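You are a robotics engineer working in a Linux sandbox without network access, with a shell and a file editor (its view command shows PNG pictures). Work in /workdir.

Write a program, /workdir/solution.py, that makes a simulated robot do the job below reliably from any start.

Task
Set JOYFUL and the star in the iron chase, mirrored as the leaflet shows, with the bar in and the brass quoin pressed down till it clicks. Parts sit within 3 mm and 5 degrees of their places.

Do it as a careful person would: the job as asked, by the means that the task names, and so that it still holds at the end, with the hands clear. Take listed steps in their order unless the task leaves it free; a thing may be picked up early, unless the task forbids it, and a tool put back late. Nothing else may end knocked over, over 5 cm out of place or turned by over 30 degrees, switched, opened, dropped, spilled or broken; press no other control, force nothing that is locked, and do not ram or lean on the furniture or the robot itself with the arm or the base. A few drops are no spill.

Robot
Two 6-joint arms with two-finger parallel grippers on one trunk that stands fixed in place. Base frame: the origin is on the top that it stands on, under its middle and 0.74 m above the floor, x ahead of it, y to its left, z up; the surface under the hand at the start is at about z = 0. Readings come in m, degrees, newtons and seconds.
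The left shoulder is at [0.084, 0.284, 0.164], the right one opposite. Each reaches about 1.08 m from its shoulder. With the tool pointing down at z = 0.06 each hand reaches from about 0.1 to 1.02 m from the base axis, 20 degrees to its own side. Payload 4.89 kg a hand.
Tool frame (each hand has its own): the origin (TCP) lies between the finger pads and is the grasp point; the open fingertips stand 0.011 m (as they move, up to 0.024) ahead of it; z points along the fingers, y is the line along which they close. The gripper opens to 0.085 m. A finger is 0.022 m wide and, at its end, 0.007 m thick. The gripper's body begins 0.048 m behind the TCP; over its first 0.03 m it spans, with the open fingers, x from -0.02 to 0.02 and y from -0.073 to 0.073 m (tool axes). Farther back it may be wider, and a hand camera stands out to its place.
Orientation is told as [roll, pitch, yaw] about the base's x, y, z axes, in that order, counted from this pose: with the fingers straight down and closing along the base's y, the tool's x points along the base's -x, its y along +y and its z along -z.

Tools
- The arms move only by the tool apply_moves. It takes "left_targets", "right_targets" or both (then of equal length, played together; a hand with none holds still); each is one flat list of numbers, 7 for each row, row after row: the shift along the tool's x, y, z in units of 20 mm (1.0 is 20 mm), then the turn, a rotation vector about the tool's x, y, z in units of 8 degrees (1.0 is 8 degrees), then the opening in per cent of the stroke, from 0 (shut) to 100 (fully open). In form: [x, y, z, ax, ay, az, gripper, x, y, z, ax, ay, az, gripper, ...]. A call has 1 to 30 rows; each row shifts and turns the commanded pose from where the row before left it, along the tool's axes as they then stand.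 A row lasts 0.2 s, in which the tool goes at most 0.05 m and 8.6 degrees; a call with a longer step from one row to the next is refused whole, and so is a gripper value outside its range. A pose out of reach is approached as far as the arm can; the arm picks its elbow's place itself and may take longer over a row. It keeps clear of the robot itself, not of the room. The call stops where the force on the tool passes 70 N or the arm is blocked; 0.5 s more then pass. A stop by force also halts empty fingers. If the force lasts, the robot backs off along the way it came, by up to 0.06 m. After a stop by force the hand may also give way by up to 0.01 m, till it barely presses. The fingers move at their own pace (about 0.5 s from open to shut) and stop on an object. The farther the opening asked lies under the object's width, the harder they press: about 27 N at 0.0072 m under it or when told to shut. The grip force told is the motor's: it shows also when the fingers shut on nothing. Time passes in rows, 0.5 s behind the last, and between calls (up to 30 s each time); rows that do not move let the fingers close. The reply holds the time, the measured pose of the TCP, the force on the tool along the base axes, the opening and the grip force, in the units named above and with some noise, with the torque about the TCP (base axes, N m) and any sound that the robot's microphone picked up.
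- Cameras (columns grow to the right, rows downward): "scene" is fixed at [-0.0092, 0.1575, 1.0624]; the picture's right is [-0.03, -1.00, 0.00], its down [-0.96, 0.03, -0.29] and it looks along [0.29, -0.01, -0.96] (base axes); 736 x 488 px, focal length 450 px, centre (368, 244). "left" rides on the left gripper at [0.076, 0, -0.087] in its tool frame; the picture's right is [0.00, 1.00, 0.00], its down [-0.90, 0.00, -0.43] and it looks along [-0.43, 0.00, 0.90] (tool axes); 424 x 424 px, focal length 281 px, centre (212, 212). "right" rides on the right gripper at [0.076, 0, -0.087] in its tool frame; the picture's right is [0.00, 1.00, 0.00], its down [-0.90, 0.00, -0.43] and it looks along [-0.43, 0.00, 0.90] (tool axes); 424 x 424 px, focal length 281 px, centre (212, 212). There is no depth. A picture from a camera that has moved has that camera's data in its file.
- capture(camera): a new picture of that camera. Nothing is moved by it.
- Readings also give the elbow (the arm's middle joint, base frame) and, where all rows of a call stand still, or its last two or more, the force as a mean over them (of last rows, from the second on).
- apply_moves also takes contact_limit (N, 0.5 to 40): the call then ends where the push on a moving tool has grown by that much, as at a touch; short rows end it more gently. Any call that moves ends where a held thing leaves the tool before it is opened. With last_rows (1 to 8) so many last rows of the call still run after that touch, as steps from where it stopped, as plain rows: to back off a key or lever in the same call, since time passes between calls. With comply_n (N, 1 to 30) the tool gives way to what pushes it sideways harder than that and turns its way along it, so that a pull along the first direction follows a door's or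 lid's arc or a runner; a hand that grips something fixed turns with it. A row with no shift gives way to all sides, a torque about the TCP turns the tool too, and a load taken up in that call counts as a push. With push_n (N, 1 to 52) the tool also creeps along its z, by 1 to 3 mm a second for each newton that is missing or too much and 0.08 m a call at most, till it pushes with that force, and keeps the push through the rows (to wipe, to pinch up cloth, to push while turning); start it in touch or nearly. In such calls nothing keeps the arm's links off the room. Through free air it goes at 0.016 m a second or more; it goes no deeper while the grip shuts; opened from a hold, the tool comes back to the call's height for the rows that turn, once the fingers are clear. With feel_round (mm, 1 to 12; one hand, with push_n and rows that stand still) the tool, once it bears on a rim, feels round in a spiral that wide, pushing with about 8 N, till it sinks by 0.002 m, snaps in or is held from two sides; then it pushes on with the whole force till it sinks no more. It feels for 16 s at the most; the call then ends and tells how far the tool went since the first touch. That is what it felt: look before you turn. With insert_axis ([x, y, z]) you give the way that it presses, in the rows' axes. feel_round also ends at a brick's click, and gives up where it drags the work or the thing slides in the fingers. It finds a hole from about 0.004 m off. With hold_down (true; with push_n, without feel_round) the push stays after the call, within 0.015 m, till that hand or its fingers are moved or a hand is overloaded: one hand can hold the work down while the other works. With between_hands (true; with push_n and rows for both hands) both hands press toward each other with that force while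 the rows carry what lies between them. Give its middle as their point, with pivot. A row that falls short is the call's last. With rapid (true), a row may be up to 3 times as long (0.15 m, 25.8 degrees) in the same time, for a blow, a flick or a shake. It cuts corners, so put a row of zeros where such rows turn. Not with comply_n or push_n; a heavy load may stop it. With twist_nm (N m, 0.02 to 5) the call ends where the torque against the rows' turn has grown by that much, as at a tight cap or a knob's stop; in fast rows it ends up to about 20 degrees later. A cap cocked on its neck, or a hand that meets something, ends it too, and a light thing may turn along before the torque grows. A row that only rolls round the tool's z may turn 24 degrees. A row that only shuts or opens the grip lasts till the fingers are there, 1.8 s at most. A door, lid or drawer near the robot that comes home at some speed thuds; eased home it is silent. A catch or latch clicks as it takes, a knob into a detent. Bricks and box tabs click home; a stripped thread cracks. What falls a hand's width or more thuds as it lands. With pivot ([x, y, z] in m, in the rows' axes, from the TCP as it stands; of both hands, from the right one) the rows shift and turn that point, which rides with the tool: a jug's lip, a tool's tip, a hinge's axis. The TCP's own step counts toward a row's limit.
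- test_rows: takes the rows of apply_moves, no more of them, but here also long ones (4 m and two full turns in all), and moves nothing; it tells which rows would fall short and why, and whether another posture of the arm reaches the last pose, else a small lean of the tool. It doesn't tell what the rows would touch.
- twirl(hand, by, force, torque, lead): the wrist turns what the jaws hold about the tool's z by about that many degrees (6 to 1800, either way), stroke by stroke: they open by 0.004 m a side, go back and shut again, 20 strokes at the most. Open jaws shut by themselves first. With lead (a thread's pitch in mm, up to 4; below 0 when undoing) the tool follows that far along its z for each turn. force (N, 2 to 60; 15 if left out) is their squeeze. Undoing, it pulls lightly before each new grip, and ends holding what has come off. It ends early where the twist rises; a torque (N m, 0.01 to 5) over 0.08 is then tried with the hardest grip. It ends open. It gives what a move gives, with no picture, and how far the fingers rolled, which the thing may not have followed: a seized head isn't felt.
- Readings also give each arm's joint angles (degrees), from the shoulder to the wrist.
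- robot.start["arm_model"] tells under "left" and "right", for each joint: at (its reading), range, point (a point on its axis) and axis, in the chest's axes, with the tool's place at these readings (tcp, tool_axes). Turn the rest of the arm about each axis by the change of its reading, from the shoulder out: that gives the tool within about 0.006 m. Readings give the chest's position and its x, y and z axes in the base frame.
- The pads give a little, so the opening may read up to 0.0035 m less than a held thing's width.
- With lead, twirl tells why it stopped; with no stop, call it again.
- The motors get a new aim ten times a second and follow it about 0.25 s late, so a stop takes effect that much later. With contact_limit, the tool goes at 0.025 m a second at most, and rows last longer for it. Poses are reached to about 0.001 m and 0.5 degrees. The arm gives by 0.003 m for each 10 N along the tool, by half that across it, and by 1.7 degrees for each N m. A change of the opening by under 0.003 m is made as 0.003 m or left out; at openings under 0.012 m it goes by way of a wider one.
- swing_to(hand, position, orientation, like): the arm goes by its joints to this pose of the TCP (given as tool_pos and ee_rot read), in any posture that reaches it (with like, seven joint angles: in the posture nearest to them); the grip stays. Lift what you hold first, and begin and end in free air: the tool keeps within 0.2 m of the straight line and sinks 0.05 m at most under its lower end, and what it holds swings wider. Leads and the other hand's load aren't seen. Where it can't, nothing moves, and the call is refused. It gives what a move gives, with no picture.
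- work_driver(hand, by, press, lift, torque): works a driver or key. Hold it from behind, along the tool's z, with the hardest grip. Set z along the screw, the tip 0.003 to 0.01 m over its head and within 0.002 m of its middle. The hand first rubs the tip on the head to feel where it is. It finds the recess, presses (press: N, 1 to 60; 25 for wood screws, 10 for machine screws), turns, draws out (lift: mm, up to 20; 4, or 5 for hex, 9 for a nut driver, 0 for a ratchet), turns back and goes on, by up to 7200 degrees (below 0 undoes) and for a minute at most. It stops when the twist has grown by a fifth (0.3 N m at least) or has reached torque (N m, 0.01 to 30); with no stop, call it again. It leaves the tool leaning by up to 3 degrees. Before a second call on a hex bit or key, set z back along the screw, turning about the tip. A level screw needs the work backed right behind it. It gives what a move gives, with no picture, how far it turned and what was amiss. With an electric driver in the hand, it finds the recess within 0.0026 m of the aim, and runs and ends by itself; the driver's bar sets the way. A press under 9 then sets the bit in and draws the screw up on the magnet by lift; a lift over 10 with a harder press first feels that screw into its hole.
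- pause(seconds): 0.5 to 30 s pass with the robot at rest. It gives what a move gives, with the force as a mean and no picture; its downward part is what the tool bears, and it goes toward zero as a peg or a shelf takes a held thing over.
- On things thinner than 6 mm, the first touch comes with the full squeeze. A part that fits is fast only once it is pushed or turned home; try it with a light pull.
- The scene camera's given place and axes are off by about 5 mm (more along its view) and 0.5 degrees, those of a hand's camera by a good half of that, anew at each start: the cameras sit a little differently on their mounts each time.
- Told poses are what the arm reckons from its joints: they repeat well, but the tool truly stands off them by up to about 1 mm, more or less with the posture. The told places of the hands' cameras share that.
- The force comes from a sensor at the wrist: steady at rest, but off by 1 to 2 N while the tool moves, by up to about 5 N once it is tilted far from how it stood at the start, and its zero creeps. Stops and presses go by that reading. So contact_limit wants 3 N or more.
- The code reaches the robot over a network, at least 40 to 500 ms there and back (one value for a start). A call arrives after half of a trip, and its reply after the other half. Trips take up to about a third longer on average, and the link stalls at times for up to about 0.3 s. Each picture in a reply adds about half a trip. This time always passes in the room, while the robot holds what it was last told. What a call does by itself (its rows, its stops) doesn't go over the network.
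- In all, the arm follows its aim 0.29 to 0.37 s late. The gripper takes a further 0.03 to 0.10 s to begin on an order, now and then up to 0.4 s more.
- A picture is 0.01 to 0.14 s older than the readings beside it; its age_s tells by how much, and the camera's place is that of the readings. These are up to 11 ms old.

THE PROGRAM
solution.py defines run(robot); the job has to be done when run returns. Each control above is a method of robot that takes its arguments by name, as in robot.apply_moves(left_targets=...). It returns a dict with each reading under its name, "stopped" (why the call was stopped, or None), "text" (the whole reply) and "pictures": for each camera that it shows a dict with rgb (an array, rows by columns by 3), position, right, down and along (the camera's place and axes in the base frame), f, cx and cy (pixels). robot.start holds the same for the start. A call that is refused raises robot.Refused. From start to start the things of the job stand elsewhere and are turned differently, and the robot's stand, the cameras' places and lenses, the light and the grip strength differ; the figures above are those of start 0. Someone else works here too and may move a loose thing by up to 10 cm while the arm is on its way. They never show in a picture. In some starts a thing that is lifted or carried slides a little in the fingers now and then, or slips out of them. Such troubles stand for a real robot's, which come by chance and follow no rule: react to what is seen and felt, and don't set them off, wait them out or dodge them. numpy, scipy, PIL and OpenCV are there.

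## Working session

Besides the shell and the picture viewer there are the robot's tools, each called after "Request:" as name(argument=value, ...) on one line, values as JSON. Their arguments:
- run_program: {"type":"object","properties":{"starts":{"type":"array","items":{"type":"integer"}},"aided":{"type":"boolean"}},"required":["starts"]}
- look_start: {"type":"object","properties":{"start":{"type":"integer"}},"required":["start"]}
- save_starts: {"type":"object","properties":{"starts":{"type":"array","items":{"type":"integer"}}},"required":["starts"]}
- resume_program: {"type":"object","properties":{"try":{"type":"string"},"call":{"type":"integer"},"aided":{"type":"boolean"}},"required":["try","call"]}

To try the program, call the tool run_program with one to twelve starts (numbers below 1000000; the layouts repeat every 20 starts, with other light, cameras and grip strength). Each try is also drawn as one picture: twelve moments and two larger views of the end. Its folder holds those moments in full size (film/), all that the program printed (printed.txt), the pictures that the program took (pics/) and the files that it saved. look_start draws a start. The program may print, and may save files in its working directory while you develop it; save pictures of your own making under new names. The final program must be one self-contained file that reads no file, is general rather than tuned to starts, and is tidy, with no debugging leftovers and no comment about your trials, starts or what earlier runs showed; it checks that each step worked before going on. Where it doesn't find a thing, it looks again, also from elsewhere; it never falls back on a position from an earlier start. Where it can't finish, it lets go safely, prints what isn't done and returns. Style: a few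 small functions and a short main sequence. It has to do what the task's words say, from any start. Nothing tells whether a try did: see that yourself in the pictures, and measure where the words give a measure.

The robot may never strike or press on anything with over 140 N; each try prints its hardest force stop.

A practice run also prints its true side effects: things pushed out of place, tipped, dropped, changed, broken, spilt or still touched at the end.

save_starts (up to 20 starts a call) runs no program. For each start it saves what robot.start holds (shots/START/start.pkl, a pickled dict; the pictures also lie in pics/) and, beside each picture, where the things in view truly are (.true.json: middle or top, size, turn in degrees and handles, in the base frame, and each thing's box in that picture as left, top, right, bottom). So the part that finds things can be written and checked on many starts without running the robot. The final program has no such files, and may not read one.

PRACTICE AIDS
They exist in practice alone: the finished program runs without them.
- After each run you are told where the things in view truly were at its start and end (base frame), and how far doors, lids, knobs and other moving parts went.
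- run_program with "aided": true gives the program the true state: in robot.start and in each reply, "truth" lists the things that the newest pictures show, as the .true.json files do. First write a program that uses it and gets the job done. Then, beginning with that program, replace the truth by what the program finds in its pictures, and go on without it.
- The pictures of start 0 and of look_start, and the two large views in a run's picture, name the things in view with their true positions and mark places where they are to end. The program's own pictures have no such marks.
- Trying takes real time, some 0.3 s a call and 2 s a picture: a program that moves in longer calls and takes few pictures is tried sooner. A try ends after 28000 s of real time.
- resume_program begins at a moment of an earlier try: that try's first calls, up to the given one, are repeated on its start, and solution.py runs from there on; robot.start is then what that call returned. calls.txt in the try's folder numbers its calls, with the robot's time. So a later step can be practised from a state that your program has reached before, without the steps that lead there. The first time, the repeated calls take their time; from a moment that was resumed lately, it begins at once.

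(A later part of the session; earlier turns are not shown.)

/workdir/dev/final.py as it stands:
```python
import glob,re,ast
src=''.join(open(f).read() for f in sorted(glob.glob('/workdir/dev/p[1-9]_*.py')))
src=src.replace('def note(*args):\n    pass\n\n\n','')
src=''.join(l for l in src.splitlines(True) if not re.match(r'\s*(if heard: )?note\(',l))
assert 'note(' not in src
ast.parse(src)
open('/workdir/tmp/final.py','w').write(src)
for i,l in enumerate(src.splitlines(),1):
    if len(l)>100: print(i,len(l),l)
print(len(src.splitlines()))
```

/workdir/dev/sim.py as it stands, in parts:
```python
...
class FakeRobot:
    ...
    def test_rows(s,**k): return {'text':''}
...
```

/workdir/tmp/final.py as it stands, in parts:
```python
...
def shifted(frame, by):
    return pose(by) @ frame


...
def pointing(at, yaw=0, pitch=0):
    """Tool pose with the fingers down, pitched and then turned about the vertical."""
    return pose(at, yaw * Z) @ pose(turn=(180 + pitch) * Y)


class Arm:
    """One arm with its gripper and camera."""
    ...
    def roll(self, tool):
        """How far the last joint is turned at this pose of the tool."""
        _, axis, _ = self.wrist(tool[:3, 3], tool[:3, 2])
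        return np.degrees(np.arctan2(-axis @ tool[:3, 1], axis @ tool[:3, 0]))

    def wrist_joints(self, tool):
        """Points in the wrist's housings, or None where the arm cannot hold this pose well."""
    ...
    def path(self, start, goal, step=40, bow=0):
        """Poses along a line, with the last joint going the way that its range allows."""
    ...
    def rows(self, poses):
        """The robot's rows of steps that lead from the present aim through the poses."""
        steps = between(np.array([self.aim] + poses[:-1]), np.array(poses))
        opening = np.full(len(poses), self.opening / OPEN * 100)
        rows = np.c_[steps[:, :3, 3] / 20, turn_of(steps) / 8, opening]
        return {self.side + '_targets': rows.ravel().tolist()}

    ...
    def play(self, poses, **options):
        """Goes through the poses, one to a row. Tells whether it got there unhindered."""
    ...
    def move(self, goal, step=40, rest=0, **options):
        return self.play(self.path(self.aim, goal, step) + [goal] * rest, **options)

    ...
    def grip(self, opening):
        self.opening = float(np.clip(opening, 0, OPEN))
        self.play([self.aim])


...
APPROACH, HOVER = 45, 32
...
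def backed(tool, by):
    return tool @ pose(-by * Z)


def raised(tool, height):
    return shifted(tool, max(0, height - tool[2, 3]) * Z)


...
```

Request:
run_program(starts=[3000,3001,3002,3003,3004,3005,3006,3007,3008,3009,3010,3011])

```text
start 3000: the program ran to its end; ended at 452 s after 297 calls; force stops 0; side effects: none; picture: runs/047_start3000/film.png
truly, at the start (base frame, m): letter j block middle [0.296, 0.043, 0.02], turned 55.0 degrees; letter o block middle [0.399, -0.26, 0.016], turned -177.0 degrees; letter y block middle [0.138, 0.179, 0.018], turned -121.0 degrees; letter f block middle [0.249, -0.22, 0.02], turned -99.0 degrees; letter u block middle [0.265, 0.2, 0.02], turned -113.0 degrees; letter l block middle [0.364, 0.115, 0.02], turned -70.0 degrees; star block middle [0.28, 0.115, 0.02], turned -60.0 degrees; spacing bar middle [0.353, -0.025, 0.017], turned -90.0 degrees; brass quoin middle [0.319, -0.088, 0.019], turned 83.0 degrees; greeting in type leaflet middle [0.54, 0.027, 0.133], turned -94.0 degrees; envelope pack middle [0.57, 0.465, 0.01], turned -83.0 degrees; letterpress board middle [0.265, -0.025, 0.004], turned -90.0 degrees; jute twine middle [0.58, -0.455, 0.037], turned 90.0 degrees; iron chase middle [0.215, -0.025, 0.017], turned -90.0 degrees
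truly, at the end (base frame, m): letter j block middle [0.232, -0.106, 0.025], turned -90.0 degrees; letter o block middle [0.233, -0.081, 0.025], turned -90.0 degrees; letter y block middle [0.088, 0.204, 0.012], turned -119.0 degrees; letter f block middle [0.249, -0.22, 0.02], turned -99.0 degrees; letter l block middle [0.364, 0.115, 0.02], turned -70.0 degrees; star block middle [0.28, 0.115, 0.02], turned -60.0 degrees; spacing bar middle [0.353, -0.025, 0.017], turned -90.0 degrees; brass quoin middle [0.319, -0.088, 0.019], turned 83.0 degrees; iron chase middle [0.215, -0.025, 0.017], turned -90.0 degrees; letterpress board middle [0.265, -0.025, 0.004], turned -90.0 degrees; greeting in type leaflet middle [0.54, 0.027, 0.133], turned -94.0 degrees
Setback: Y does not lie where it was seen.
Setback: Y did not come up.
Setback: the right arm finds no free way.
Setback: the right arm finds no free way.
Setback: the right arm finds no free way.
Setback: the right arm finds no free way.
Setback: the right arm finds no free way.
Setback: the right arm finds no free way.
Setback: the right arm finds no free way.
Setback: the right arm finds no free way.
Setback: the right arm finds no free way.
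Setback: the right arm finds no free way.
Not done: Y is not set, F is not set, U is not set, L is not set, star is not set, bar is not set, quoin is not set, the quoin is not pressed home

start 3001: the program ran to its end; ended at 754 s after 460 calls; force stops 0; side effects: none; picture: runs/047_start3001/film.png
truly, at the start (base frame, m): letter j block middle [0.366, 0.07, 0.02], turned 32.0 degrees; letter o block middle [0.227, -0.286, 0.02], turned -90.0 degrees; letter y block middle [0.139, 0.092, 0.018], turned -123.0 degrees; letter f block middle [0.322, -0.321, 0.02], turned 59.0 degrees; letter u block middle [0.135, 0.029, 0.017], turned 80.0 degrees; letter l block middle [0.362, -0.242, 0.02], turned 66.0 degrees; star block middle [0.308, 0.01, 0.02], turned 107.0 degrees; spacing bar middle [0.329, -0.125, 0.017], turned -61.0 degrees; brass quoin middle [0.358, 0.01, 0.019], turned 80.0 degrees; greeting in type leaflet middle [0.538, -0.1, 0.133], turned -95.0 degrees; envelope pack middle [0.57, 0.365, 0.01], turned -83.0 degrees; letterpress board middle [0.265, -0.125, 0.004], turned -90.0 degrees; iron chase middle [0.215, -0.125, 0.017], turned -90.0 degrees; jute twine middle [0.58, -0.555, 0.037], turned 90.0 degrees
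truly, at the end (base frame, m): letter j block middle [0.233, -0.207, 0.025], turned -90.0 degrees; letter o block middle [0.233, -0.182, 0.025], turned -90.0 degrees; letter y block middle [0.233, -0.154, 0.025], turned -90.0 degrees; letter f block middle [0.233, -0.13, 0.025], turned -90.0 degrees; letter u block middle [0.233, -0.105, 0.025], turned -90.0 degrees; letter l block middle [0.233, -0.08, 0.025], turned -90.0 degrees; star block middle [0.233, -0.053, 0.025], turned -90.0 degrees; spacing bar middle [0.208, -0.125, 0.022], turned -90.0 degrees; brass quoin middle [0.19, -0.125, 0.024], turned 90.0 degrees; greeting in type leaflet middle [0.538, -0.1, 0.133], turned -95.0 degrees; envelope pack middle [0.57, 0.365, 0.01], turned -83.0 degrees
Setback: the right arm did not get there: stopped in row 4 (right hand): the held thing left the tool; the commanded pose is now the measured one.
Setback: the right arm did not get there: stopped in row 10 (right hand): the held thing left the tool; the commanded pose is now the measured one.
Done: all is set and the quoin is home.

start 3002: the program ran to its end; ended at 530 s after 356 calls; force stops 0; side effects: none; picture: runs/047_start3002/film.png
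truly, at the start (base frame, m): letter j block middle [0.431, -0.001, 0.02], turned 72.0 degrees; letter y block middle [0.222, 0.14, 0.02], turned -101.0 degrees; letter f block middle [0.325, -0.24, 0.02], turned -10.0 degrees; letter u block middle [0.403, 0.246, 0.017], turned 31.0 degrees; letter l block middle [0.382, -0.236, 0.02], turned 68.0 degrees; star block middle [0.42, -0.151, 0.02], turned -56.0 degrees; spacing bar middle [0.363, -0.014, 0.017], turned -104.0 degrees; brass quoin middle [0.313, -0.189, 0.019], turned 174.0 degrees; envelope pack middle [0.62, 0.465, 0.01], turned -83.0 degrees; greeting in type leaflet middle [0.606, 0.02, 0.133], turned -88.0 degrees; jute twine middle [0.63, -0.455, 0.037], turned 90.0 degrees; letterpress board middle [0.315, -0.025, 0.004], turned -90.0 degrees
truly, at the end (base frame, m): letter j block middle [0.283, -0.107, 0.025], turned -90.0 degrees; letter o block middle [0.283, -0.082, 0.025], turned -90.0 degrees; letter y block middle [0.283, -0.054, 0.025], turned -90.0 degrees; letter f block middle [0.283, -0.03, 0.025], turned -90.0 degrees; letter u block middle [0.283, -0.005, 0.025], turned -90.0 degrees; letter l block middle [0.283, 0.02, 0.025], turned -90.0 degrees; star block middle [0.283, 0.047, 0.025], turned -90.0 degrees; spacing bar middle [0.258, -0.025, 0.022], turned -90.0 degrees; brass quoin middle [0.24, -0.025, 0.024], turned -90.0 degrees
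Done: all is set and the quoin is home.

start 3003: the program ran to its end; ended at 658 s after 412 calls; force stops 0; side effects: none; picture: runs/047_start3003/film.png
truly, at the start (base frame, m): letter j block middle [0.274, 0.106, 0.02], turned 106.0 degrees; letter o block middle [0.201, 0.064, 0.02], turned -163.0 degrees; letter y block middle [0.352, 0.183, 0.02], turned 30.0 degrees; letter f block middle [0.266, -0.243, 0.02], turned -121.0 degrees; letter u block middle [0.295, 0.182, 0.02], turned 47.0 degrees; letter l block middle [0.362, -0.2, 0.02], turned -128.0 degrees; star block middle [0.371, 0.078, 0.02], turned -180.0 degrees; spacing bar middle [0.394, -0.059, 0.014], turned 97.0 degrees; brass quoin middle [0.301, -0.075, 0.019], turned -90.0 degrees; greeting in type leaflet middle [0.548, -0.01, 0.133], turned -90.0 degrees; envelope pack middle [0.57, 0.415, 0.01], turned -83.0 degrees; letterpress board middle [0.265, -0.075, 0.004], turned -90.0 degrees; iron chase middle [0.215, -0.075, 0.017], turned -90.0 degrees; jute twine middle [0.58, -0.505, 0.037], turned 90.0 degrees
truly, at the end (base frame, m): letter j block middle [0.234, -0.156, 0.025], turned -90.0 degrees; letter o block middle [0.233, -0.132, 0.025], turned 90.0 degrees; letter y block middle [0.233, -0.104, 0.025], turned -90.0 degrees; letter f block middle [0.233, -0.08, 0.025], turned -90.0 degrees; letter u block middle [0.233, -0.054, 0.025], turned -90.0 degrees; letter l block middle [0.233, -0.03, 0.025], turned -90.0 degrees; star block middle [0.233, -0.002, 0.025], turned -90.0 degrees; spacing bar middle [0.208, -0.075, 0.022], turned 90.0 degrees; brass quoin middle [0.19, -0.075, 0.024], turned -90.0 degrees
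Setback: the fingers did not close on quoin.
Done: all is set and the quoin is home.

start 3004: the program ran to its end; ended at 781 s after 451 calls; force stops 0; side effects: none; picture: runs/047_start3004/film.png
truly, at the start (base frame, m): letter j block middle [0.426, -0.014, 0.02], turned 169.0 degrees; letter o block middle [0.209, -0.01, 0.02], turned -29.0 degrees; letter y block middle [0.335, 0.078, 0.02], turned 175.0 degrees; letter f block middle [0.344, -0.229, 0.02], turned -74.0 degrees; letter u block middle [0.246, 0.067, 0.02], turned 2.0 degrees; letter l block middle [0.377, -0.3, 0.02], turned -10.0 degrees; star block middle [0.305, -0.005, 0.02], turned 67.0 degrees; spacing bar middle [0.403, -0.175, 0.017], turned -90.0 degrees; brass quoin middle [0.357, -0.104, 0.019], turned -62.0 degrees; greeting in type leaflet middle [0.583, -0.164, 0.133], turned -89.0 degrees; envelope pack middle [0.62, 0.315, 0.01], turned -83.0 degrees; letterpress board middle [0.315, -0.175, 0.004], turned -90.0 degrees; iron chase middle [0.265, -0.175, 0.017], turned -90.0 degrees
truly, at the end (base frame, m): letter o block middle [0.284, -0.232, 0.025], turned -90.0 degrees; letter f block middle [0.284, -0.18, 0.025], turned -90.0 degrees; letter u block middle [0.284, -0.155, 0.025], turned -90.0 degrees; letter l block middle [0.284, -0.13, 0.025], turned -90.0 degrees; star block middle [0.284, -0.103, 0.025], turned -90.0 degrees; spacing bar middle [0.259, -0.175, 0.022], turned -90.0 degrees; brass quoin middle [0.24, -0.175, 0.024], turned -90.0 degrees; greeting in type leaflet middle [0.583, -0.164, 0.133], turned -89.0 degrees; envelope pack middle [0.62, 0.315, 0.01], turned -83.0 degrees
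Setback: the right arm did not get there: stopped in row 6 (right hand): the held thing left the tool; the commanded pose is now the measured one.
Setback: bar had to be slid along.
Setback: the fingers did not close on bar.
Setback: bar had to be slid along.
Done: all is set and the quoin is home.

start 3005: the program ran to its end; ended at 514 s after 370 calls; force stops 0; side effects: none; picture: runs/047_start3005/film.png
truly, at the start (base frame, m): letter j block middle [0.397, 0.162, 0.02], turned -135.0 degrees; letter o block middle [0.221, -0.246, 0.02], turned 83.0 degrees; letter y block middle [0.256, 0.149, 0.02], turned 147.0 degrees; letter f block middle [0.302, -0.241, 0.02], turned 125.0 degrees; letter u block middle [0.365, 0.23, 0.02], turned -9.0 degrees; letter l block middle [0.346, -0.099, 0.02], turned -30.0 degrees; star block middle [0.345, 0.062, 0.02], turned 96.0 degrees; spacing bar middle [0.403, -0.025, 0.017], turned -90.0 degrees; brass quoin middle [0.351, -0.025, 0.019], turned -90.0 degrees; greeting in type leaflet middle [0.579, 0.043, 0.133], turned -90.0 degrees; envelope pack middle [0.62, 0.465, 0.01], turned -83.0 degrees; letterpress board middle [0.315, -0.025, 0.004], turned -90.0 degrees; iron chase middle [0.265, -0.025, 0.017], turned -90.0 degrees
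truly, at the end (base frame, m): letter j block middle [0.283, -0.107, 0.025], turned -90.0 degrees; letter o block middle [0.283, -0.082, 0.025], turned 90.0 degrees; letter y block middle [0.283, -0.054, 0.025], turned -90.0 degrees; letter f block middle [0.283, -0.03, 0.025], turned -90.0 degrees; letter u block middle [0.283, -0.004, 0.025], turned -90.0 degrees; letter l block middle [0.283, 0.02, 0.025], turned -90.0 degrees; star block middle [0.283, 0.048, 0.025], turned -90.0 degrees; spacing bar middle [0.258, -0.025, 0.022], turned -90.0 degrees; brass quoin middle [0.24, -0.025, 0.024], turned -90.0 degrees; greeting in type leaflet middle [0.579, 0.043, 0.133], turned -90.0 degrees
Setback: Y does not lie where it was seen.
Done: all is set and the quoin is home.

start 3006: the program ran to its end; ended at 640 s after 383 calls; force stops 0; side effects: none; picture: runs/047_start3006/film.png
truly, at the start (base frame, m): letter j block middle [0.254, 0.077, 0.02], turned 162.0 degrees; letter o block middle [0.116, -0.261, 0.02], turned -14.0 degrees; letter y block middle [0.232, 0.163, 0.02], turned -35.0 degrees; letter f block middle [0.344, -0.29, 0.017], turned 86.0 degrees; letter u block middle [0.14, 0.171, 0.02], turned -132.0 degrees; letter l block middle [0.254, -0.233, 0.02], turned -155.0 degrees; star block middle [0.25, 0.01, 0.02], turned -93.0 degrees; spacing bar middle [0.303, -0.075, 0.017], turned -90.0 degrees; brass quoin middle [0.251, -0.075, 0.019], turned -90.0 degrees; greeting in type leaflet middle [0.483, 0.053, 0.133], turned -94.0 degrees; envelope pack middle [0.52, 0.415, 0.01], turned -83.0 degrees
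truly, at the end (base frame, m): letter j block middle [0.183, -0.157, 0.025], turned -90.0 degrees; letter o block middle [0.183, -0.133, 0.025], turned -90.0 degrees; letter y block middle [0.184, -0.105, 0.025], turned -90.0 degrees; letter f block middle [0.184, -0.08, 0.025], turned -90.0 degrees; letter u block middle [0.184, -0.055, 0.025], turned -90.0 degrees; letter l block middle [0.184, -0.031, 0.025], turned -90.0 degrees; star block middle [0.184, -0.003, 0.025], turned -90.0 degrees; spacing bar middle [0.159, -0.075, 0.022], turned -90.0 degrees; brass quoin middle [0.14, -0.075, 0.024], turned -90.0 degrees; greeting in type leaflet middle [0.483, 0.053, 0.133], turned -94.0 degrees
Done: all is set and the quoin is home.

start 3007: the program ran to its end; ended at 657 s after 356 calls; force stops 0; side effects: none; picture: runs/047_start3007/film.png
truly, at the start (base frame, m): letter j block middle [0.353, -0.021, 0.02], turned -129.0 degrees; letter o block middle [0.316, -0.346, 0.017], turned -137.0 degrees; letter y block middle [0.208, 0.071, 0.02], turned -74.0 degrees; letter f block middle [0.322, -0.236, 0.02], turned 85.0 degrees; letter u block middle [0.197, 0.179, 0.02], turned 46.0 degrees; letter l block middle [0.42, -0.236, 0.02], turned -167.0 degrees; star block middle [0.384, 0.077, 0.02], turned -134.0 degrees; spacing bar middle [0.403, -0.075, 0.017], turned -90.0 degrees; brass quoin middle [0.343, -0.11, 0.019], turned -107.0 degrees; greeting in type leaflet middle [0.577, -0.072, 0.133], turned -87.0 degrees; envelope pack middle [0.62, 0.415, 0.01], turned -83.0 degrees; jute twine middle [0.63, -0.505, 0.037], turned 90.0 degrees
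truly, at the end (base frame, m): letter j block middle [0.283, -0.157, 0.025], turned -90.0 degrees; letter o block middle [0.283, -0.132, 0.025], turned -90.0 degrees; letter y block middle [0.283, -0.104, 0.025], turned -90.0 degrees; letter f block middle [0.283, -0.08, 0.025], turned -90.0 degrees; letter u block middle [0.283, -0.055, 0.025], turned -90.0 degrees; letter l block middle [0.283, -0.03, 0.025], turned -90.0 degrees; star block middle [0.283, -0.003, 0.025], turned -90.0 degrees; spacing bar middle [0.258, -0.076, 0.022], turned -90.0 degrees; brass quoin middle [0.24, -0.075, 0.024], turned -90.0 degrees; greeting in type leaflet middle [0.577, -0.072, 0.133], turned -87.0 degrees
Done: all is set and the quoin is home.

start 3008: the program ran to its end; ended at 618 s after 352 calls; force stops 0; side effects: none; picture: runs/047_start3008/film.png
truly, at the start (base frame, m): letter j block middle [0.302, 0.183, 0.02], turned -110.0 degrees; letter o block middle [0.394, -0.284, 0.02], turned -40.0 degrees; letter y block middle [0.276, 0.134, 0.02], turned -120.0 degrees; letter f block middle [0.298, -0.162, 0.02], turned 157.0 degrees; letter u block middle [0.188, 0.212, 0.018], turned -84.0 degrees; letter l block middle [0.361, -0.083, 0.02], turned -114.0 degrees; star block middle [0.392, 0.127, 0.02], turned 135.0 degrees; spacing bar middle [0.403, -0.025, 0.017], turned -90.0 degrees; brass quoin middle [0.327, 0.126, 0.019], turned -82.0 degrees; greeting in type leaflet middle [0.596, -0.087, 0.133], turned -95.0 degrees; envelope pack middle [0.62, 0.465, 0.01], turned -83.0 degrees; letterpress board middle [0.315, -0.025, 0.004], turned -90.0 degrees; iron chase middle [0.265, -0.025, 0.017], turned -90.0 degrees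; wax seal stand leaflet middle [0.609, 0.892, 0.113], turned -90.0 degrees
truly, at the end (base frame, m): letter j block middle [0.284, -0.107, 0.025], turned -90.0 degrees; letter o block middle [0.284, -0.082, 0.025], turned -90.0 degrees; letter y block middle [0.284, -0.054, 0.025], turned -90.0 degrees; letter f block middle [0.284, -0.03, 0.025], turned -90.0 degrees; letter u block middle [0.284, -0.005, 0.025], turned -90.0 degrees; letter l block middle [0.284, 0.02, 0.025], turned -90.0 degrees; star block middle [0.283, 0.047, 0.025], turned -90.0 degrees; spacing bar middle [0.258, -0.026, 0.022], turned -90.0 degrees; brass quoin middle [0.24, -0.025, 0.024], turned -90.0 degrees; greeting in type leaflet middle [0.596, -0.087, 0.133], turned -95.0 degrees
Done: all is set and the quoin is home.

start 3009: the program ran to its end; ended at 745 s after 463 calls; force stops 0; side effects: none; picture: runs/047_start3009/film.png
truly, at the start (base frame, m): letter j block middle [0.427, 0.063, 0.02], turned 37.0 degrees; letter o block middle [0.27, -0.294, 0.02], turned 76.0 degrees; letter y block middle [0.245, 0.058, 0.02], turned 96.0 degrees; letter f block middle [0.34, -0.309, 0.02], turned -24.0 degrees; letter u block middle [0.204, 0.131, 0.02], turned -165.0 degrees; letter l block middle [0.445, -0.255, 0.017], turned -37.0 degrees; star block middle [0.301, 0.091, 0.02], turned 105.0 degrees; spacing bar middle [0.403, -0.125, 0.017], turned -90.0 degrees; brass quoin middle [0.354, -0.151, 0.019], turned 136.0 degrees; greeting in type leaflet middle [0.591, -0.103, 0.133], turned -87.0 degrees; envelope pack middle [0.62, 0.365, 0.01], turned -83.0 degrees; letterpress board middle [0.315, -0.125, 0.004], turned -90.0 degrees
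truly, at the end (base frame, m): letter j block middle [0.283, -0.206, 0.025], turned -90.0 degrees; letter o block middle [0.283, -0.182, 0.025], turned 90.0 degrees; letter y block middle [0.283, -0.154, 0.025], turned -90.0 degrees; letter f block middle [0.283, -0.13, 0.025], turned -90.0 degrees; letter u block middle [0.283, -0.104, 0.025], turned -90.0 degrees; letter l block middle [0.283, -0.08, 0.025], turned -90.0 degrees; star block middle [0.283, -0.053, 0.025], turned -90.0 degrees; spacing bar middle [0.258, -0.125, 0.022], turned -90.0 degrees; brass quoin middle [0.24, -0.125, 0.024], turned 90.0 degrees; greeting in type leaflet middle [0.591, -0.103, 0.133], turned -87.0 degrees; envelope pack middle [0.62, 0.365, 0.01], turned -83.0 degrees
Setback: Y does not lie where it was seen.
Setback: the right arm did not get there: stopped in row 4 (right hand): the held thing left the tool; the commanded pose is now the measured one.
Setback: L does not lie where it was seen.
Done: all is set and the quoin is home.

start 3010: the program ran to its end; ended at 801 s after 501 calls; force stops 0; side effects: none; picture: runs/047_start3010/film.png
truly, at the start (base frame, m): letter j block middle [0.463, -0.02, 0.009], turned -90.0 degrees; letter o block middle [0.223, -0.423, 0.02], turned 6.0 degrees; letter y block middle [0.207, 0.002, 0.02], turned -67.0 degrees; letter f block middle [0.325, -0.325, 0.02], turned -170.0 degrees; letter u block middle [0.337, 0.076, 0.02], turned -178.0 degrees; letter l block middle [0.419, -0.379, 0.02], turned -120.0 degrees; star block middle [0.302, 0.015, 0.02], turned -136.0 degrees; spacing bar middle [0.403, -0.175, 0.017], turned -90.0 degrees; brass quoin middle [0.349, -0.093, 0.019], turned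 88.0 degrees; greeting in type leaflet middle [0.59, -0.164, 0.133], turned -84.0 degrees; envelope pack middle [0.62, 0.315, 0.01], turned -83.0 degrees; letterpress board middle [0.315, -0.175, 0.004], turned -90.0 degrees; iron chase middle [0.265, -0.175, 0.017], turned -90.0 degrees
truly, at the end (base frame, m): letter j block middle [0.283, -0.257, 0.025], turned -90.0 degrees; letter o block middle [0.283, -0.232, 0.025], turned 90.0 degrees; letter y block middle [0.283, -0.204, 0.025], turned -90.0 degrees; letter f block middle [0.284, -0.18, 0.025], turned -90.0 degrees; letter u block middle [0.284, -0.155, 0.025], turned -90.0 degrees; letter l block middle [0.284, -0.13, 0.025], turned -90.0 degrees; star block middle [0.284, -0.103, 0.025], turned -90.0 degrees; spacing bar middle [0.259, -0.175, 0.022], turned -90.0 degrees; brass quoin middle [0.24, -0.175, 0.024], turned -90.0 degrees; greeting in type leaflet middle [0.59, -0.164, 0.133], turned -84.0 degrees
Setback: J does not lie where it was seen.
Setback: the right arm did not get there: stopped in row 8 (right hand): the held thing left the tool; the commanded pose is now the measured one.
Setback: the right arm did not get there: stopped in row 3 (right hand): the held thing left the tool; the commanded pose is now the measured one.
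Done: all is set and the quoin is home.

start 3011: the program ran to its end; ended at 715 s after 486 calls; force stops 0; side effects: none; picture: runs/047_start3011/film.png
truly, at the start (base frame, m): letter j block middle [0.296, 0.127, 0.02], turned -16.0 degrees; letter o block middle [0.383, -0.307, 0.02], turned -164.0 degrees; letter y block middle [0.245, 0.07, 0.02], turned 80.0 degrees; letter f block middle [0.457, -0.28, 0.012], turned -142.0 degrees; letter u block middle [0.237, 0.155, 0.02], turned -21.0 degrees; letter l block middle [0.326, -0.244, 0.02], turned 177.0 degrees; star block middle [0.359, 0.052, 0.02], turned -65.0 degrees; spacing bar middle [0.447, 0.016, 0.009], turned -92.0 degrees; brass quoin middle [0.351, -0.075, 0.019], turned -90.0 degrees; greeting in type leaflet middle [0.586, -0.107, 0.133], turned -95.0 degrees; envelope pack middle [0.62, 0.415, 0.01], turned -83.0 degrees; letterpress board middle [0.315, -0.075, 0.004], turned -90.0 degrees; iron chase middle [0.265, -0.075, 0.017], turned -90.0 degrees; jute twine middle [0.63, -0.505, 0.037], turned 90.0 degrees
truly, at the end (base frame, m): letter j block middle [0.283, -0.157, 0.025], turned -90.0 degrees; letter o block middle [0.283, -0.133, 0.025], turned -90.0 degrees; letter y block middle [0.283, -0.105, 0.025], turned -90.0 degrees; letter f block middle [0.283, -0.08, 0.025], turned -90.0 degrees; letter u block middle [0.283, -0.055, 0.025], turned -90.0 degrees; letter l block middle [0.283, -0.031, 0.025], turned -90.0 degrees; star block middle [0.283, -0.003, 0.025], turned -90.0 degrees; spacing bar middle [0.258, -0.075, 0.022], turned -90.0 degrees; brass quoin middle [0.24, -0.075, 0.024], turned -90.0 degrees; greeting in type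 leaflet middle [0.586, -0.107, 0.133], turned -95.0 degrees
Setback: O does not lie where it was seen.
Setback: the right arm did not get there: stopped in row 8 (right hand): the held thing left the tool; the commanded pose is now the measured one.
Setback: quoin did not come up.
Done: all is set and the quoin is home.
```

View /workdir/runs/047_start3000/film.png

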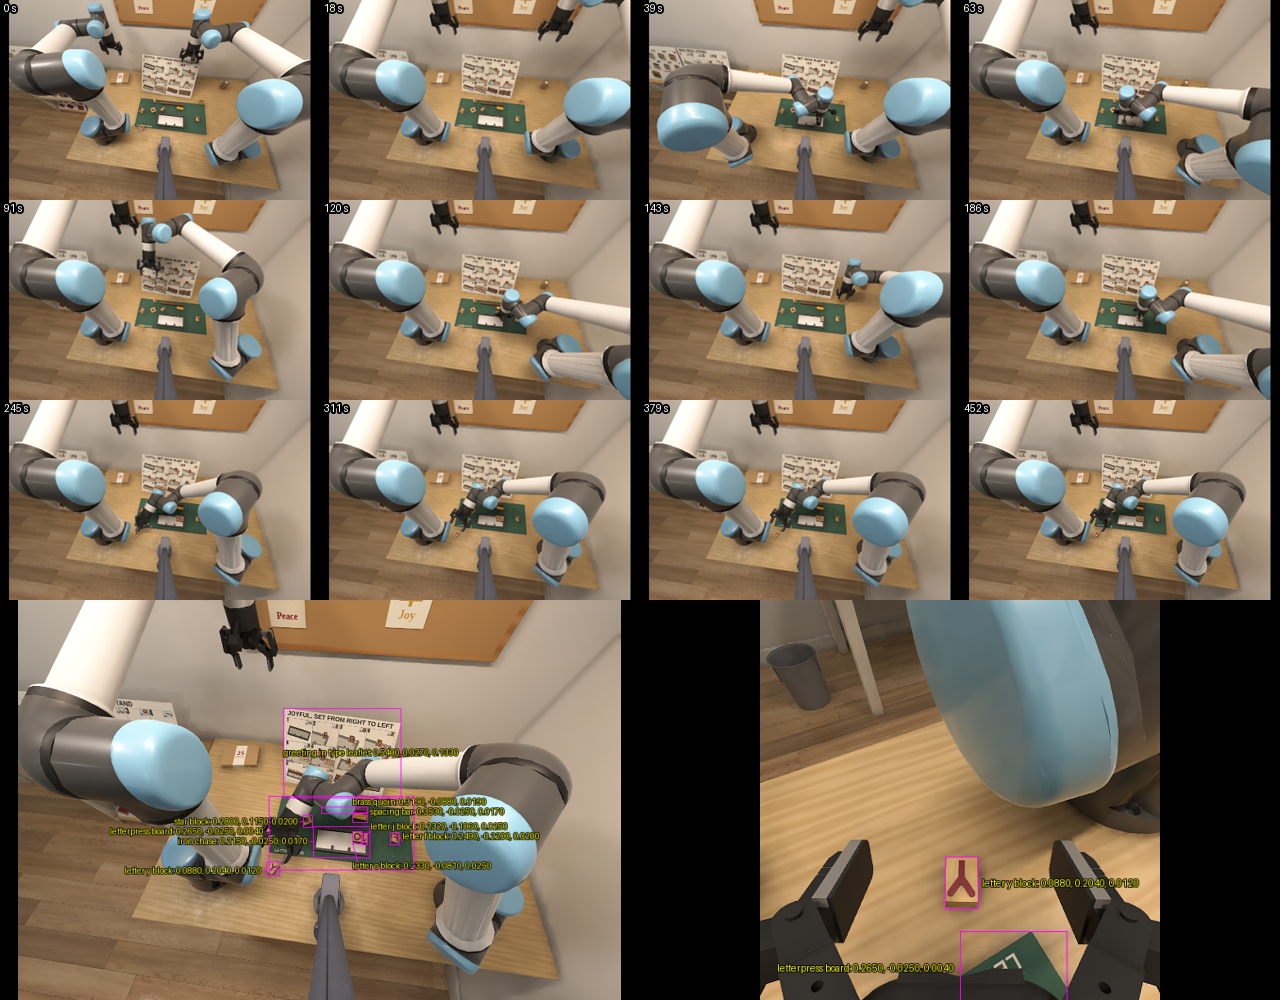

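```bash
cd /workdir/runs/047_start3000; ls; ls pics | tail -30; tail -130 calls.txt | cut -c1-200
```

```text
calls.txt
film
film.png
pics
printed.txt
solution.py
067_right.json
067_right.png
071_right.json
071_right.png
079_right.json
079_right.png
089_right.json
089_right.png
094_right.json
094_right.png
105_right.json
105_right.png
111_right.json
111_right.png
121_right.json
121_right.png
125_right.json
125_right.png
137_right.json
137_right.png
144_right.json
144_right.png
152_right.json
152_right.png
157_right.json
157_right.png
161_right.json
161_right.png
168_right.json
168_right.png
168 282.0 s test_rows
169 282.7 s test_rows
170 283.1 s test_rows
171 283.4 s test_rows
172 283.8 s test_rows
173 287.1 s apply_moves
174 288.1 s apply_moves
175 289.2 s apply_moves
176 293.6 s test_rows
177 294.1 s test_rows
178 294.5 s test_rows
179 299.1 s test_rows
180 299.6 s test_rows
181 299.9 s test_rows
182 300.7 s test_rows
183 301.1 s test_rows
184 301.4 s test_rows
185 301.9 s test_rows
186 302.6 s test_rows
187 303.0 s test_rows
188 303.4 s test_rows
189 306.6 s apply_moves
190 307.7 s apply_moves
191 308.7 s apply_moves
192 311.4 s test_rows
193 311.9 s test_rows
194 312.4 s test_rows
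195 318.0 s test_rows
196 318.4 s test_rows
197 318.8 s test_rows
198 319.2 s test_rows
199 320.0 s test_rows
200 320.3 s test_rows
201 320.7 s test_rows
202 321.4 s test_rows
203 321.8 s test_rows
204 322.1 s test_rows
205 325.5 s apply_moves
206 326.6 s apply_moves
207 327.6 s apply_moves
208 337.9 s test_rows
209 338.3 s test_rows
210 339.5 s test_rows
211 339.9 s test_rows
212 340.4 s test_rows
213 341.3 s test_rows
214 341.7 s test_rows
215 342.1 s test_rows
216 342.5 s test_rows
217 345.9 s apply_moves
218 347.0 s apply_moves
219 348.0 s apply_moves
220 352.8 s test_rows
221 353.3 s test_rows
222 353.7 s test_rows
223 359.1 s test_rows
224 359.5 s test_rows
225 359.9 s test_rows
226 360.8 s test_rows
227 361.2 s test_rows
228 361.6 s test_rows
229 362.0 s test_rows
230 362.9 s test_rows
231 363.2 s test_rows
232 363.6 s test_rows
233 367.1 s apply_moves
234 368.1 s apply_moves
235 369.2 s apply_moves
236 372.1 s test_rows
237 372.6 s test_rows
238 373.1 s test_rows
239 379.1 s test_rows
240 379.5 s test_rows
241 379.9 s test_rows
242 380.3 s test_rows
243 381.1 s test_rows
244 381.5 s test_rows
245 381.9 s test_rows
246 382.6 s test_rows
247 383.0 s test_rows
248 383.3 s test_rows
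249 386.6 s apply_moves
250 387.7 s apply_moves
251 388.7 s apply_moves
252 398.4 s test_rows
253 398.8 s test_rows
254 400.0 s test_rows
255 400.4 s test_rows
256 400.8 s test_rows
257 401.6 s test_rows
258 402.1 s test_rows
259 402.4 s test_rows
260 402.8 s test_rows
261 406.2 s apply_moves
262 407.3 s apply_moves
263 408.4 s apply_moves
264 413.5 s test_rows
265 414.0 s test_rows
266 414.5 s test_rows
267 419.8 s test_rows
268 420.2 s test_rows
269 420.6 s test_rows
270 421.4 s test_rows
271 421.8 s test_rows
272 422.2 s test_rows
273 422.6 s test_rows
274 423.5 s test_rows
275 423.8 s test_rows
276 424.2 s test_rows
277 427.7 s apply_moves
278 428.7 s apply_moves
279 429.8 s apply_moves
280 432.8 s test_rows
281 433.3 s test_rows
282 433.8 s test_rows
283 440.0 s test_rows
284 440.4 s test_rows
285 440.8 s test_rows
286 441.2 s test_rows
287 442.0 s test_rows
288 442.4 s test_rows
289 442.7 s test_rows
290 443.5 s test_rows
291 443.9 s test_rows
292 444.3 s test_rows
293 447.8 s apply_moves
294 449.0 s apply_moves
295 450.0 s apply_moves
296 451.0 s apply_moves
297 452.1 s apply_moves
```

```bash
cd /workdir; sed -n 140,176p runs/047_start3000/calls.txt; cat dev/build.sh; cat dev/x_resume.py; cat dev/x_run.py | head -80; ls dev
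```

```text
140 237.4 s capture
141 239.2 s apply_moves
142 241.9 s apply_moves
143 243.2 s apply_moves
144 244.9 s apply_moves
145 246.0 s apply_moves
146 248.2 s apply_moves
147 249.9 s apply_moves
148 252.7 s test_rows
149 253.1 s test_rows
150 253.6 s test_rows
151 259.4 s test_rows
152 259.8 s test_rows
153 260.1 s test_rows
154 260.5 s test_rows
155 261.3 s test_rows
156 261.7 s test_rows
157 262.1 s test_rows
158 262.8 s test_rows
159 263.1 s test_rows
160 263.5 s test_rows
161 266.8 s apply_moves
162 268.0 s apply_moves
163 269.1 s apply_moves
164 279.7 s test_rows
165 280.1 s test_rows
166 281.2 s test_rows
167 281.6 s test_rows
168 282.0 s test_rows
169 282.7 s test_rows
170 283.1 s test_rows
171 283.4 s test_rows
172 283.8 s test_rows
173 287.1 s apply_moves
174 288.1 s apply_moves
175 289.2 s apply_moves
176 293.6 s test_rows
#!/bin/bash
# usage: build.sh [extra files]; joins the pieces into solution.py
cd /workdir; cat dev/p[1-9]_*.py "$@" > solution.py; python -m py_compile solution.py && wc -l solution.py


MOST_SETBACKS = 12
_run3 = run


def run(robot):
    for side in ('left', 'right'):
        if side not in robot.start['pictures']:
            robot.start['pictures'][side] = robot.capture(camera=side)['pictures'][side]
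    _run3(robot)


def note(*args):
    import time
    with open('log.txt', 'a') as f, np.printoptions(precision=2, suppress=True, linewidth=250):
        print('%4.0f' % (time.time() - T0), *args, file=f)


_run, MOST_SETBACKS = run, 7


def run(robot):
    import time, pickle, traceback
    global T0
    T0 = time.time()
    record, look, init, W = [], Arm.look, Worker.__init__, []

    def spy(arm):
        view, worker = look(arm), W[0]
        s = worker.scene
        record.append(dict(rgb=view.rgb.astype('u1'), told=view.pose, f=view.focal, corr=np.eye(4), tool=arm.tool, gap=arm.gap, side=arm.side,
                           held=worker.held and worker.held.name, hold=worker.hold, tag=traceback.extract_stack()[-2].name,
                           poses={t.name: t.pose for t in [s.board, s.leaflet, s.chase, *s.parts]}, seats={p.name: p.seat for p in s.parts}))
        note('LOOK', len(record) - 1, record[-1]['tag'])
        return view
    Arm.look = spy
    Worker.__init__ = lambda self, robot: (init(self, robot), W.append(self))[0]
    try:
        _run(robot)
    finally:
        pickle.dump(record, open('record.pkl', 'wb'))
bak
bak2
bak3
bak4
bak5
bak6
bak7
bak8
build.sh
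cal.py
cq.py
dl.py
e1.py
e2.py
e3.py
e4.py
e5.py
ed.py
final.py
g1.py
g2.py
ih.py
lg.sh
lib0.py
m1.py
m2.py
m3.py
m4.py
m5.py
meas.py
mont.py
p1_geometry.py
p2_shapes.py
p3_track.py
p4_find.py
p5_arm.py
p6_plan.py
p7_work.py
p8_main.py
rec.py
sh.py
sim.py
t1.py
t10.py
t11.py
t12.py
t2.py
t3.py
t4.py
t5.py
t6.py
t7.py
t8.py
t9.py
u1.py
u2.py
u3.py
u4.py
u5.py
u6.py
u7.py
unused.py
v1.py
w1.py
w10.py
w10b.py
w11.py
w12.py
w13.py
w14.py
w15.py
w16.py
w17.py
w18.py
w19.py
w2.py
w20.py
w21.py
w22.py
w23.py
w24.py
w3.py
w4.py
w5.py
w6.py
w7.py
w8.py
w9.py
x_bar.py
x_collect.py
x_exp.py
x_exp_quoin.py
x_gremlin.py
x_lean.py
x_probe.py
x_resume.py
x_run.py
x_topple.py
y1.py
y2.py
z1.py
z2.py
z3.py
```

```bash
cd /workdir; sed -n 1535,1562p tmp/final.py; sed -n 905,960p tmp/final.py
```

```text
        if not self.scene.confirm(self.views, part):
            raise Trouble(f'{part.name} does not lie where it was seen')
        if part.seat is not None or differ(before, part.pose, 6, 8):
            return False
        self.views, tool = [], part.pose @ np.linalg.inv(hold)
        self.closed_up.discard(part.name)
        if not (arm.move(backed(tool, 22), 8, 1) and arm.steer(tool, 3, contact_limit=6)):
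            raise Trouble(f'the fingers touched something beside {part.name}')
        arm.grip(0)
        self.held, self.hold = part, squared(between(arm.tool, part.pose))
        if not breadth(part, self.hold) - 4 < arm.gap < width + 1.5:
            self.let_go(transfer.opening)
            raise Trouble(f'the fingers did not close on {part.name}')
        if not arm.move(shifted(arm.aim, HOVER * Z), 8):
            raise Trouble(f'{part.name} did not come up')
        return True

    def let_go(self, opening):
        """Opens the fingers and draws them back."""
        self.held.pose, self.held, self.hold = self.arm.tool @ self.hold, None, None
        self.arm.grip(opening)
        self.arm.move(backed(self.arm.aim, APPROACH), 8, 2)

    def lay(self, part, goal):
        """Puts the held part down on a free spot."""
        self.travel(self.tool_for(shifted(goal, HOVER * Z)))
        self.measure(chase=False)
        self.arm.steer(self.tool_for(shifted(goal, 5 * Z)), contact_limit=5)

    def flattened(self, part, frame):
        """A tilted pose of a part, laid flat on what is under its middle."""
        axis = np.abs(frame[2, :3]).argmax()
        up = frame[:3, axis] * np.sign(frame[2, axis])
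        drop = frame[2, 3] - self.level(frame[None, :3, 3])[0] - part.half[axis]
        return nudged(frame, np.r_[-drop * Z, turn_onto(up, Z)])

    def by_glyph(self, views, blocks):
        """Fits for the patches of red in the first view."""
        view, yaws = views[0], pose(turn=np.arange(0, 360, 10)[:, None] * Z)
        least = 50 * (view.focal / view.eye[2]) ** 2
        for pixels in blobs(coloured(view, 'ink') & self.open_ground(view), least)[:12]:
            guesses, pixel = [], pixels.mean(0)
            beds = self.beds(pose(view.onto(pixel, 30)), np.array([40, 40]))
            for block, bed, stance in product(blocks, beds, pose(turn=UPRIGHT + ON_A_SIDE)):
                middle = np.average(block.top, 0, block.marks - block.marks.min())
                frames = laid(view, block, bed, yaws @ stance, middle, pixel)
                scores = mark_match(view, block, frames) * (facing(view, frames) > 0.25)
                peaks = (scores > np.roll(scores, 1)) & (scores >= np.roll(scores, -1))
                guesses += [(scores[i] + 0.05 * stance[2, 2], block, frames[i])
                            for i in np.flatnonzero(peaks)]
            guesses.sort(key=lambda guess: -guess[0])
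            for score, block, frame in guesses[:3 + 4 * len(beds)]:
                if score > max(0.5, guesses[0][0] - 0.2):
                    yield self.settle(views, block, frame)

    def by_outline(self, views, part, rolls):
        """Fits for rectangles in the first view that match the part in one of these stances."""
        view, middle = views[0], views[0].onto(views[0].centre, 0)
        allowed = self.open_ground(view) & coloured(view, part.colour)
        allowed = cv2.morphologyEx(allowed.astype(np.uint8), cv2.MORPH_CLOSE, np.ones((5, 5)))
        for stance in pose(turn=rolls):
            size = np.abs(stance[:3, :3]) @ part.size
            for frame in rectangles(view, size[:2], size[2] + 6, middle, allowed):
                turns = pose(turn=np.add((0, 180), heading(frame))[:, None] * Z) @ stance
                for bed in self.beds(frame, size[:2] + 4):
                    for guess in laid(view, part, bed, turns[:1 + (part.colour == 'wood')],
                                      stance[2, :3] * size[2] / 2, view.project(frame[:3, 3])):
                        yield self.settle(views, part, guess)

    def by_silhouette(self, views, part):
        """Fits for patches in the first view that have the shape of the part at any slant."""
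        view, ways = views[0], pose(turn=np.arange(0, 360, 15)[:, None] * Z)[:, :2, 0].T
        mask = self.open_ground(view) & (coloured(view, part.colour) | coloured(view, 'ink'))
        mask = cv2.morphologyEx(mask.astype(np.uint8), cv2.MORPH_OPEN, np.ones((5, 5)))
        for pixels in blobs(mask, 150):
            ground = self.level(view.onto(pixels, 30)).min()
            frames = laid(view, part, pose(ground * Z), ANY_TURNS, 0 * X, pixels.mean(0))
            reaches = (view.project(place(frames, corners(part.boxes[0]))) @ ways).max(1)
            misses = np.abs(reaches - (pixels @ ways).max(0)).mean(1)
            for i in np.argsort(misses)[:min(16, np.sum(misses < 3))]:
                yield self.settle(views, part, frames[i])

    def by_place(self, views, bar):
        """Fits for the bar in its slot, where the row beside it outshines its outline."""
```

```bash
cd /workdir; cat > dev/x_stuck.py <<'EOF'


def run(robot):
    np.set_printoptions(precision=1, suppress=True, linewidth=200)
    robot.start['pictures']['right'] = robot.capture(camera='right')['pictures']['right']
    print(robot.start['text'])
    print(robot.start['arm_model']['right'])
    arm = Arm(robot, 'right')
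    print(arm.tool, arm.wrist_joints(arm.tool), arm.roll(arm.tool))
    for name, goal in (('up32', shifted(arm.aim, 32 * Z)), ('up120', raised(arm.aim, 120)), ('up230', raised(arm.aim, 230)), ('up400', raised(arm.aim, 400)),
                       ('back', backed(arm.aim, 60)), ('park', arm.parking), ('fwd', shifted(arm.aim, (100, -50, 30))), ('down', pointing((250, 100, 200)))):
        poses = arm.path(arm.aim, goal, 20)
        sparse = poses[::-1][::1 + len(poses) // 29][::-1]
        print(name, len(poses), robot.test_rows(**arm.rows(sparse))['text'])
EOF
bash dev/build.sh dev/x_stuck.py
```

```text
1914 solution.py
```

Request:
resume_program(try="047_start3000", call=143)

```text
start 3000: the program ran to its end; ended at 246 s after 9 calls; force stops 0; side effects: forme y is still touched; picture: runs/048_start3000/film.png
truly, at the start (base frame, m): letter j block middle [0.296, 0.043, 0.02], turned 55.0 degrees; letter o block middle [0.399, -0.26, 0.016], turned -177.0 degrees; letter y block middle [0.138, 0.179, 0.018], turned -121.0 degrees; letter f block middle [0.249, -0.22, 0.02], turned -99.0 degrees; letter u block middle [0.265, 0.2, 0.02], turned -113.0 degrees; letter l block middle [0.364, 0.115, 0.02], turned -70.0 degrees; star block middle [0.28, 0.115, 0.02], turned -60.0 degrees; spacing bar middle [0.353, -0.025, 0.017], turned -90.0 degrees; brass quoin middle [0.319, -0.088, 0.019], turned 83.0 degrees; greeting in type leaflet middle [0.54, 0.027, 0.133], turned -94.0 degrees; envelope pack middle [0.57, 0.465, 0.01], turned -83.0 degrees; letterpress board middle [0.265, -0.025, 0.004], turned -90.0 degrees; jute twine middle [0.58, -0.455, 0.037], turned 90.0 degrees; iron chase middle [0.215, -0.025, 0.017],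 turned -90.0 degrees
truly, at the end (base frame, m): letter j block middle [0.232, -0.106, 0.025], turned -90.0 degrees; letter o block middle [0.233, -0.081, 0.025], turned -90.0 degrees; letter y block middle [0.082, 0.208, 0.012], turned -118.0 degrees; letter u block middle [0.265, 0.2, 0.02], turned -113.0 degrees; spacing bar middle [0.353, -0.025, 0.017], turned -90.0 degrees; brass quoin middle [0.319, -0.088, 0.019], turned 83.0 degrees; iron chase middle [0.215, -0.025, 0.017], turned -90.0 degrees; letterpress board middle [0.265, -0.025, 0.004], turned -90.0 degrees
time: 243.2
left_tool_pos: [0.5603, 0.2859, 0.4487]
left_ee_rot: [-0.1, 0.0, 0.0]
left_contact_force: [-0.1, -0.2, 0.1]
left_mean force: [-0.24, -0.22, 0.08]
left_wrist_torque: [0.02, -0.02, 0.01]
left_finger_gap: 0.0853
left_grip_force: 0.0
left_joint angles: [0.0, 2.9, 0.0, 71.9, 74.9, 89.9, 0.0]
left_elbow: [0.082, 0.4128, 0.588]
right_tool_pos: [0.1132, 0.1904, 0.0277]
right_ee_rot: [0.0, 60.0, -28.1]
right_contact_force: [-3.4, 0.5, -0.7]
right_mean force: [-3.08, 0.39, -0.68]
right_wrist_torque: [0.07, -0.06, -0.2]
right_finger_gap: 0.0255
right_grip_force: 35.9
right_joint angles: [51.3, 35.2, 0.0, 112.8, 130.4, 31.6, 69.5]
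right_elbow: [0.2081, -0.2239, 0.5111]
right joints allow a turn about the tool's z of: [100.0, -240.0]
chest position: [-0.0001, -0.0001, 0.164]
chest axes: [[1.0, 0.0, 0.0], [0.0, 1.0, 0.0], [0.0, 0.0, 1.0]]
head pan, tilt: [7.0, 59.8]
{'at': [19.09, 10.5, 0.0, 88.11, 98.63, 90.02, 19.06], 'range': [[-170.0, 170.0], [-95.0, 112.0], [0.0, 0.0], [2.0, 164.0], [-66.0, 273.0], [-170.0, 170.0], [-175.0, 175.0]], 'point': [[0.06, -0.42, 0.0], [0.0149, -0.2896, 0.0], [0.0149, -0.2896, 0.0], [0.1309, -0.3881, 0.4179], [0.4972, -0.2613, 0.3592], [0.4557, -0.1413, 0.3592], [0.5502, -0.1086, 0.2592]], 'axis': [[0.0, 0.0, 1.0], [-0.327, 0.945, 0.0], [0.0, 0.0, 0.0], [-0.327, 0.945, 0.0], [0.327, -0.945, 0.0], [-0.945, -0.327, -0.0004], [0.0004, -0.0002, -1.0]], 'slides': [False, False, False, False, False, False, False], 'tcp': [0.5503, -0.1086, 0.1172], 'tool_axes': [[-1.0, -0.0004, -0.0004], [-0.0004, 1.0, -0.0002], [0.0004, -0.0002, -1.0]]}
[[ -0.4   0.5  -0.8 113.2]
 [  0.2   0.9   0.4 190.4]
 [  0.9  -0.   -0.5  27.7]
 [  0.    0.    0.    1. ]] [[298.1  91.7 148.7]
 [238.5  17.3 179. ]
 [343.1 -66.5 179. ]
 [244.6 120.2 113.7]] 69.50087401971795
up32 2 every row is in reach
up120 5 every row is in reach
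up230 11 right hand would fall short: row 6, 7, 8, 9, 10, 11 (row 6: the arm would meet the other arm; short by 0.016 m and 0.0 degrees; no clear posture reaches the last pose from here)
up400 19 right hand would fall short: row 5, 6, 7, 8, 9, 10, 11, 12, 13, 14, 15, 16, 17, 18, 19 (row 5: the arm would meet the other arm; short by 0.004 m and 0.0 degrees; another posture of the arm reaches the last pose)
back 3 every row is in reach
park 39 every row is in reach
fwd 6 every row is in reach
down 12 every row is in reach
```

```bash
cd /workdir; cat > dev/x_stuck.py <<'EOF'


def run(robot):
    np.set_printoptions(precision=1, suppress=True, linewidth=200)
    robot.start['pictures']['right'] = robot.capture(camera='right')['pictures']['right']
    arm = Arm(robot, 'right')
    arm.opening = 0
    print(arm.move(shifted(arm.aim, HOVER * Z), 8))
    print(arm.reply['text'])
    arm.play([arm.aim])
    arm.grip(35)
    arm.move(raised(arm.aim, 120), 10)
    print(arm.reply['text'])
    print(arm.tool, arm.wrist_joints(arm.tool), arm.roll(arm.tool))
    for name, goal in (('up32', shifted(arm.aim, 32 * Z)), ('up230', raised(arm.aim, 230)),
                       ('back', backed(arm.aim, 60)), ('park', arm.parking), ('fwd', shifted(arm.aim, (100, -50, 30))), ('down', pointing((250, 100, 200))),
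                       ('look', pointing((330, 145, 300), 0, 25)), ('look', pointing((330, -25, 300), 0, 25))):
        poses = arm.path(arm.aim, goal, 20)
        sparse = poses[::-1][::1 + len(poses) // 29][::-1]
        print(name, len(poses), robot.test_rows(**arm.rows(sparse))['text'])
EOF
bash dev/build.sh dev/x_stuck.py
```

```text
1920 solution.py
```

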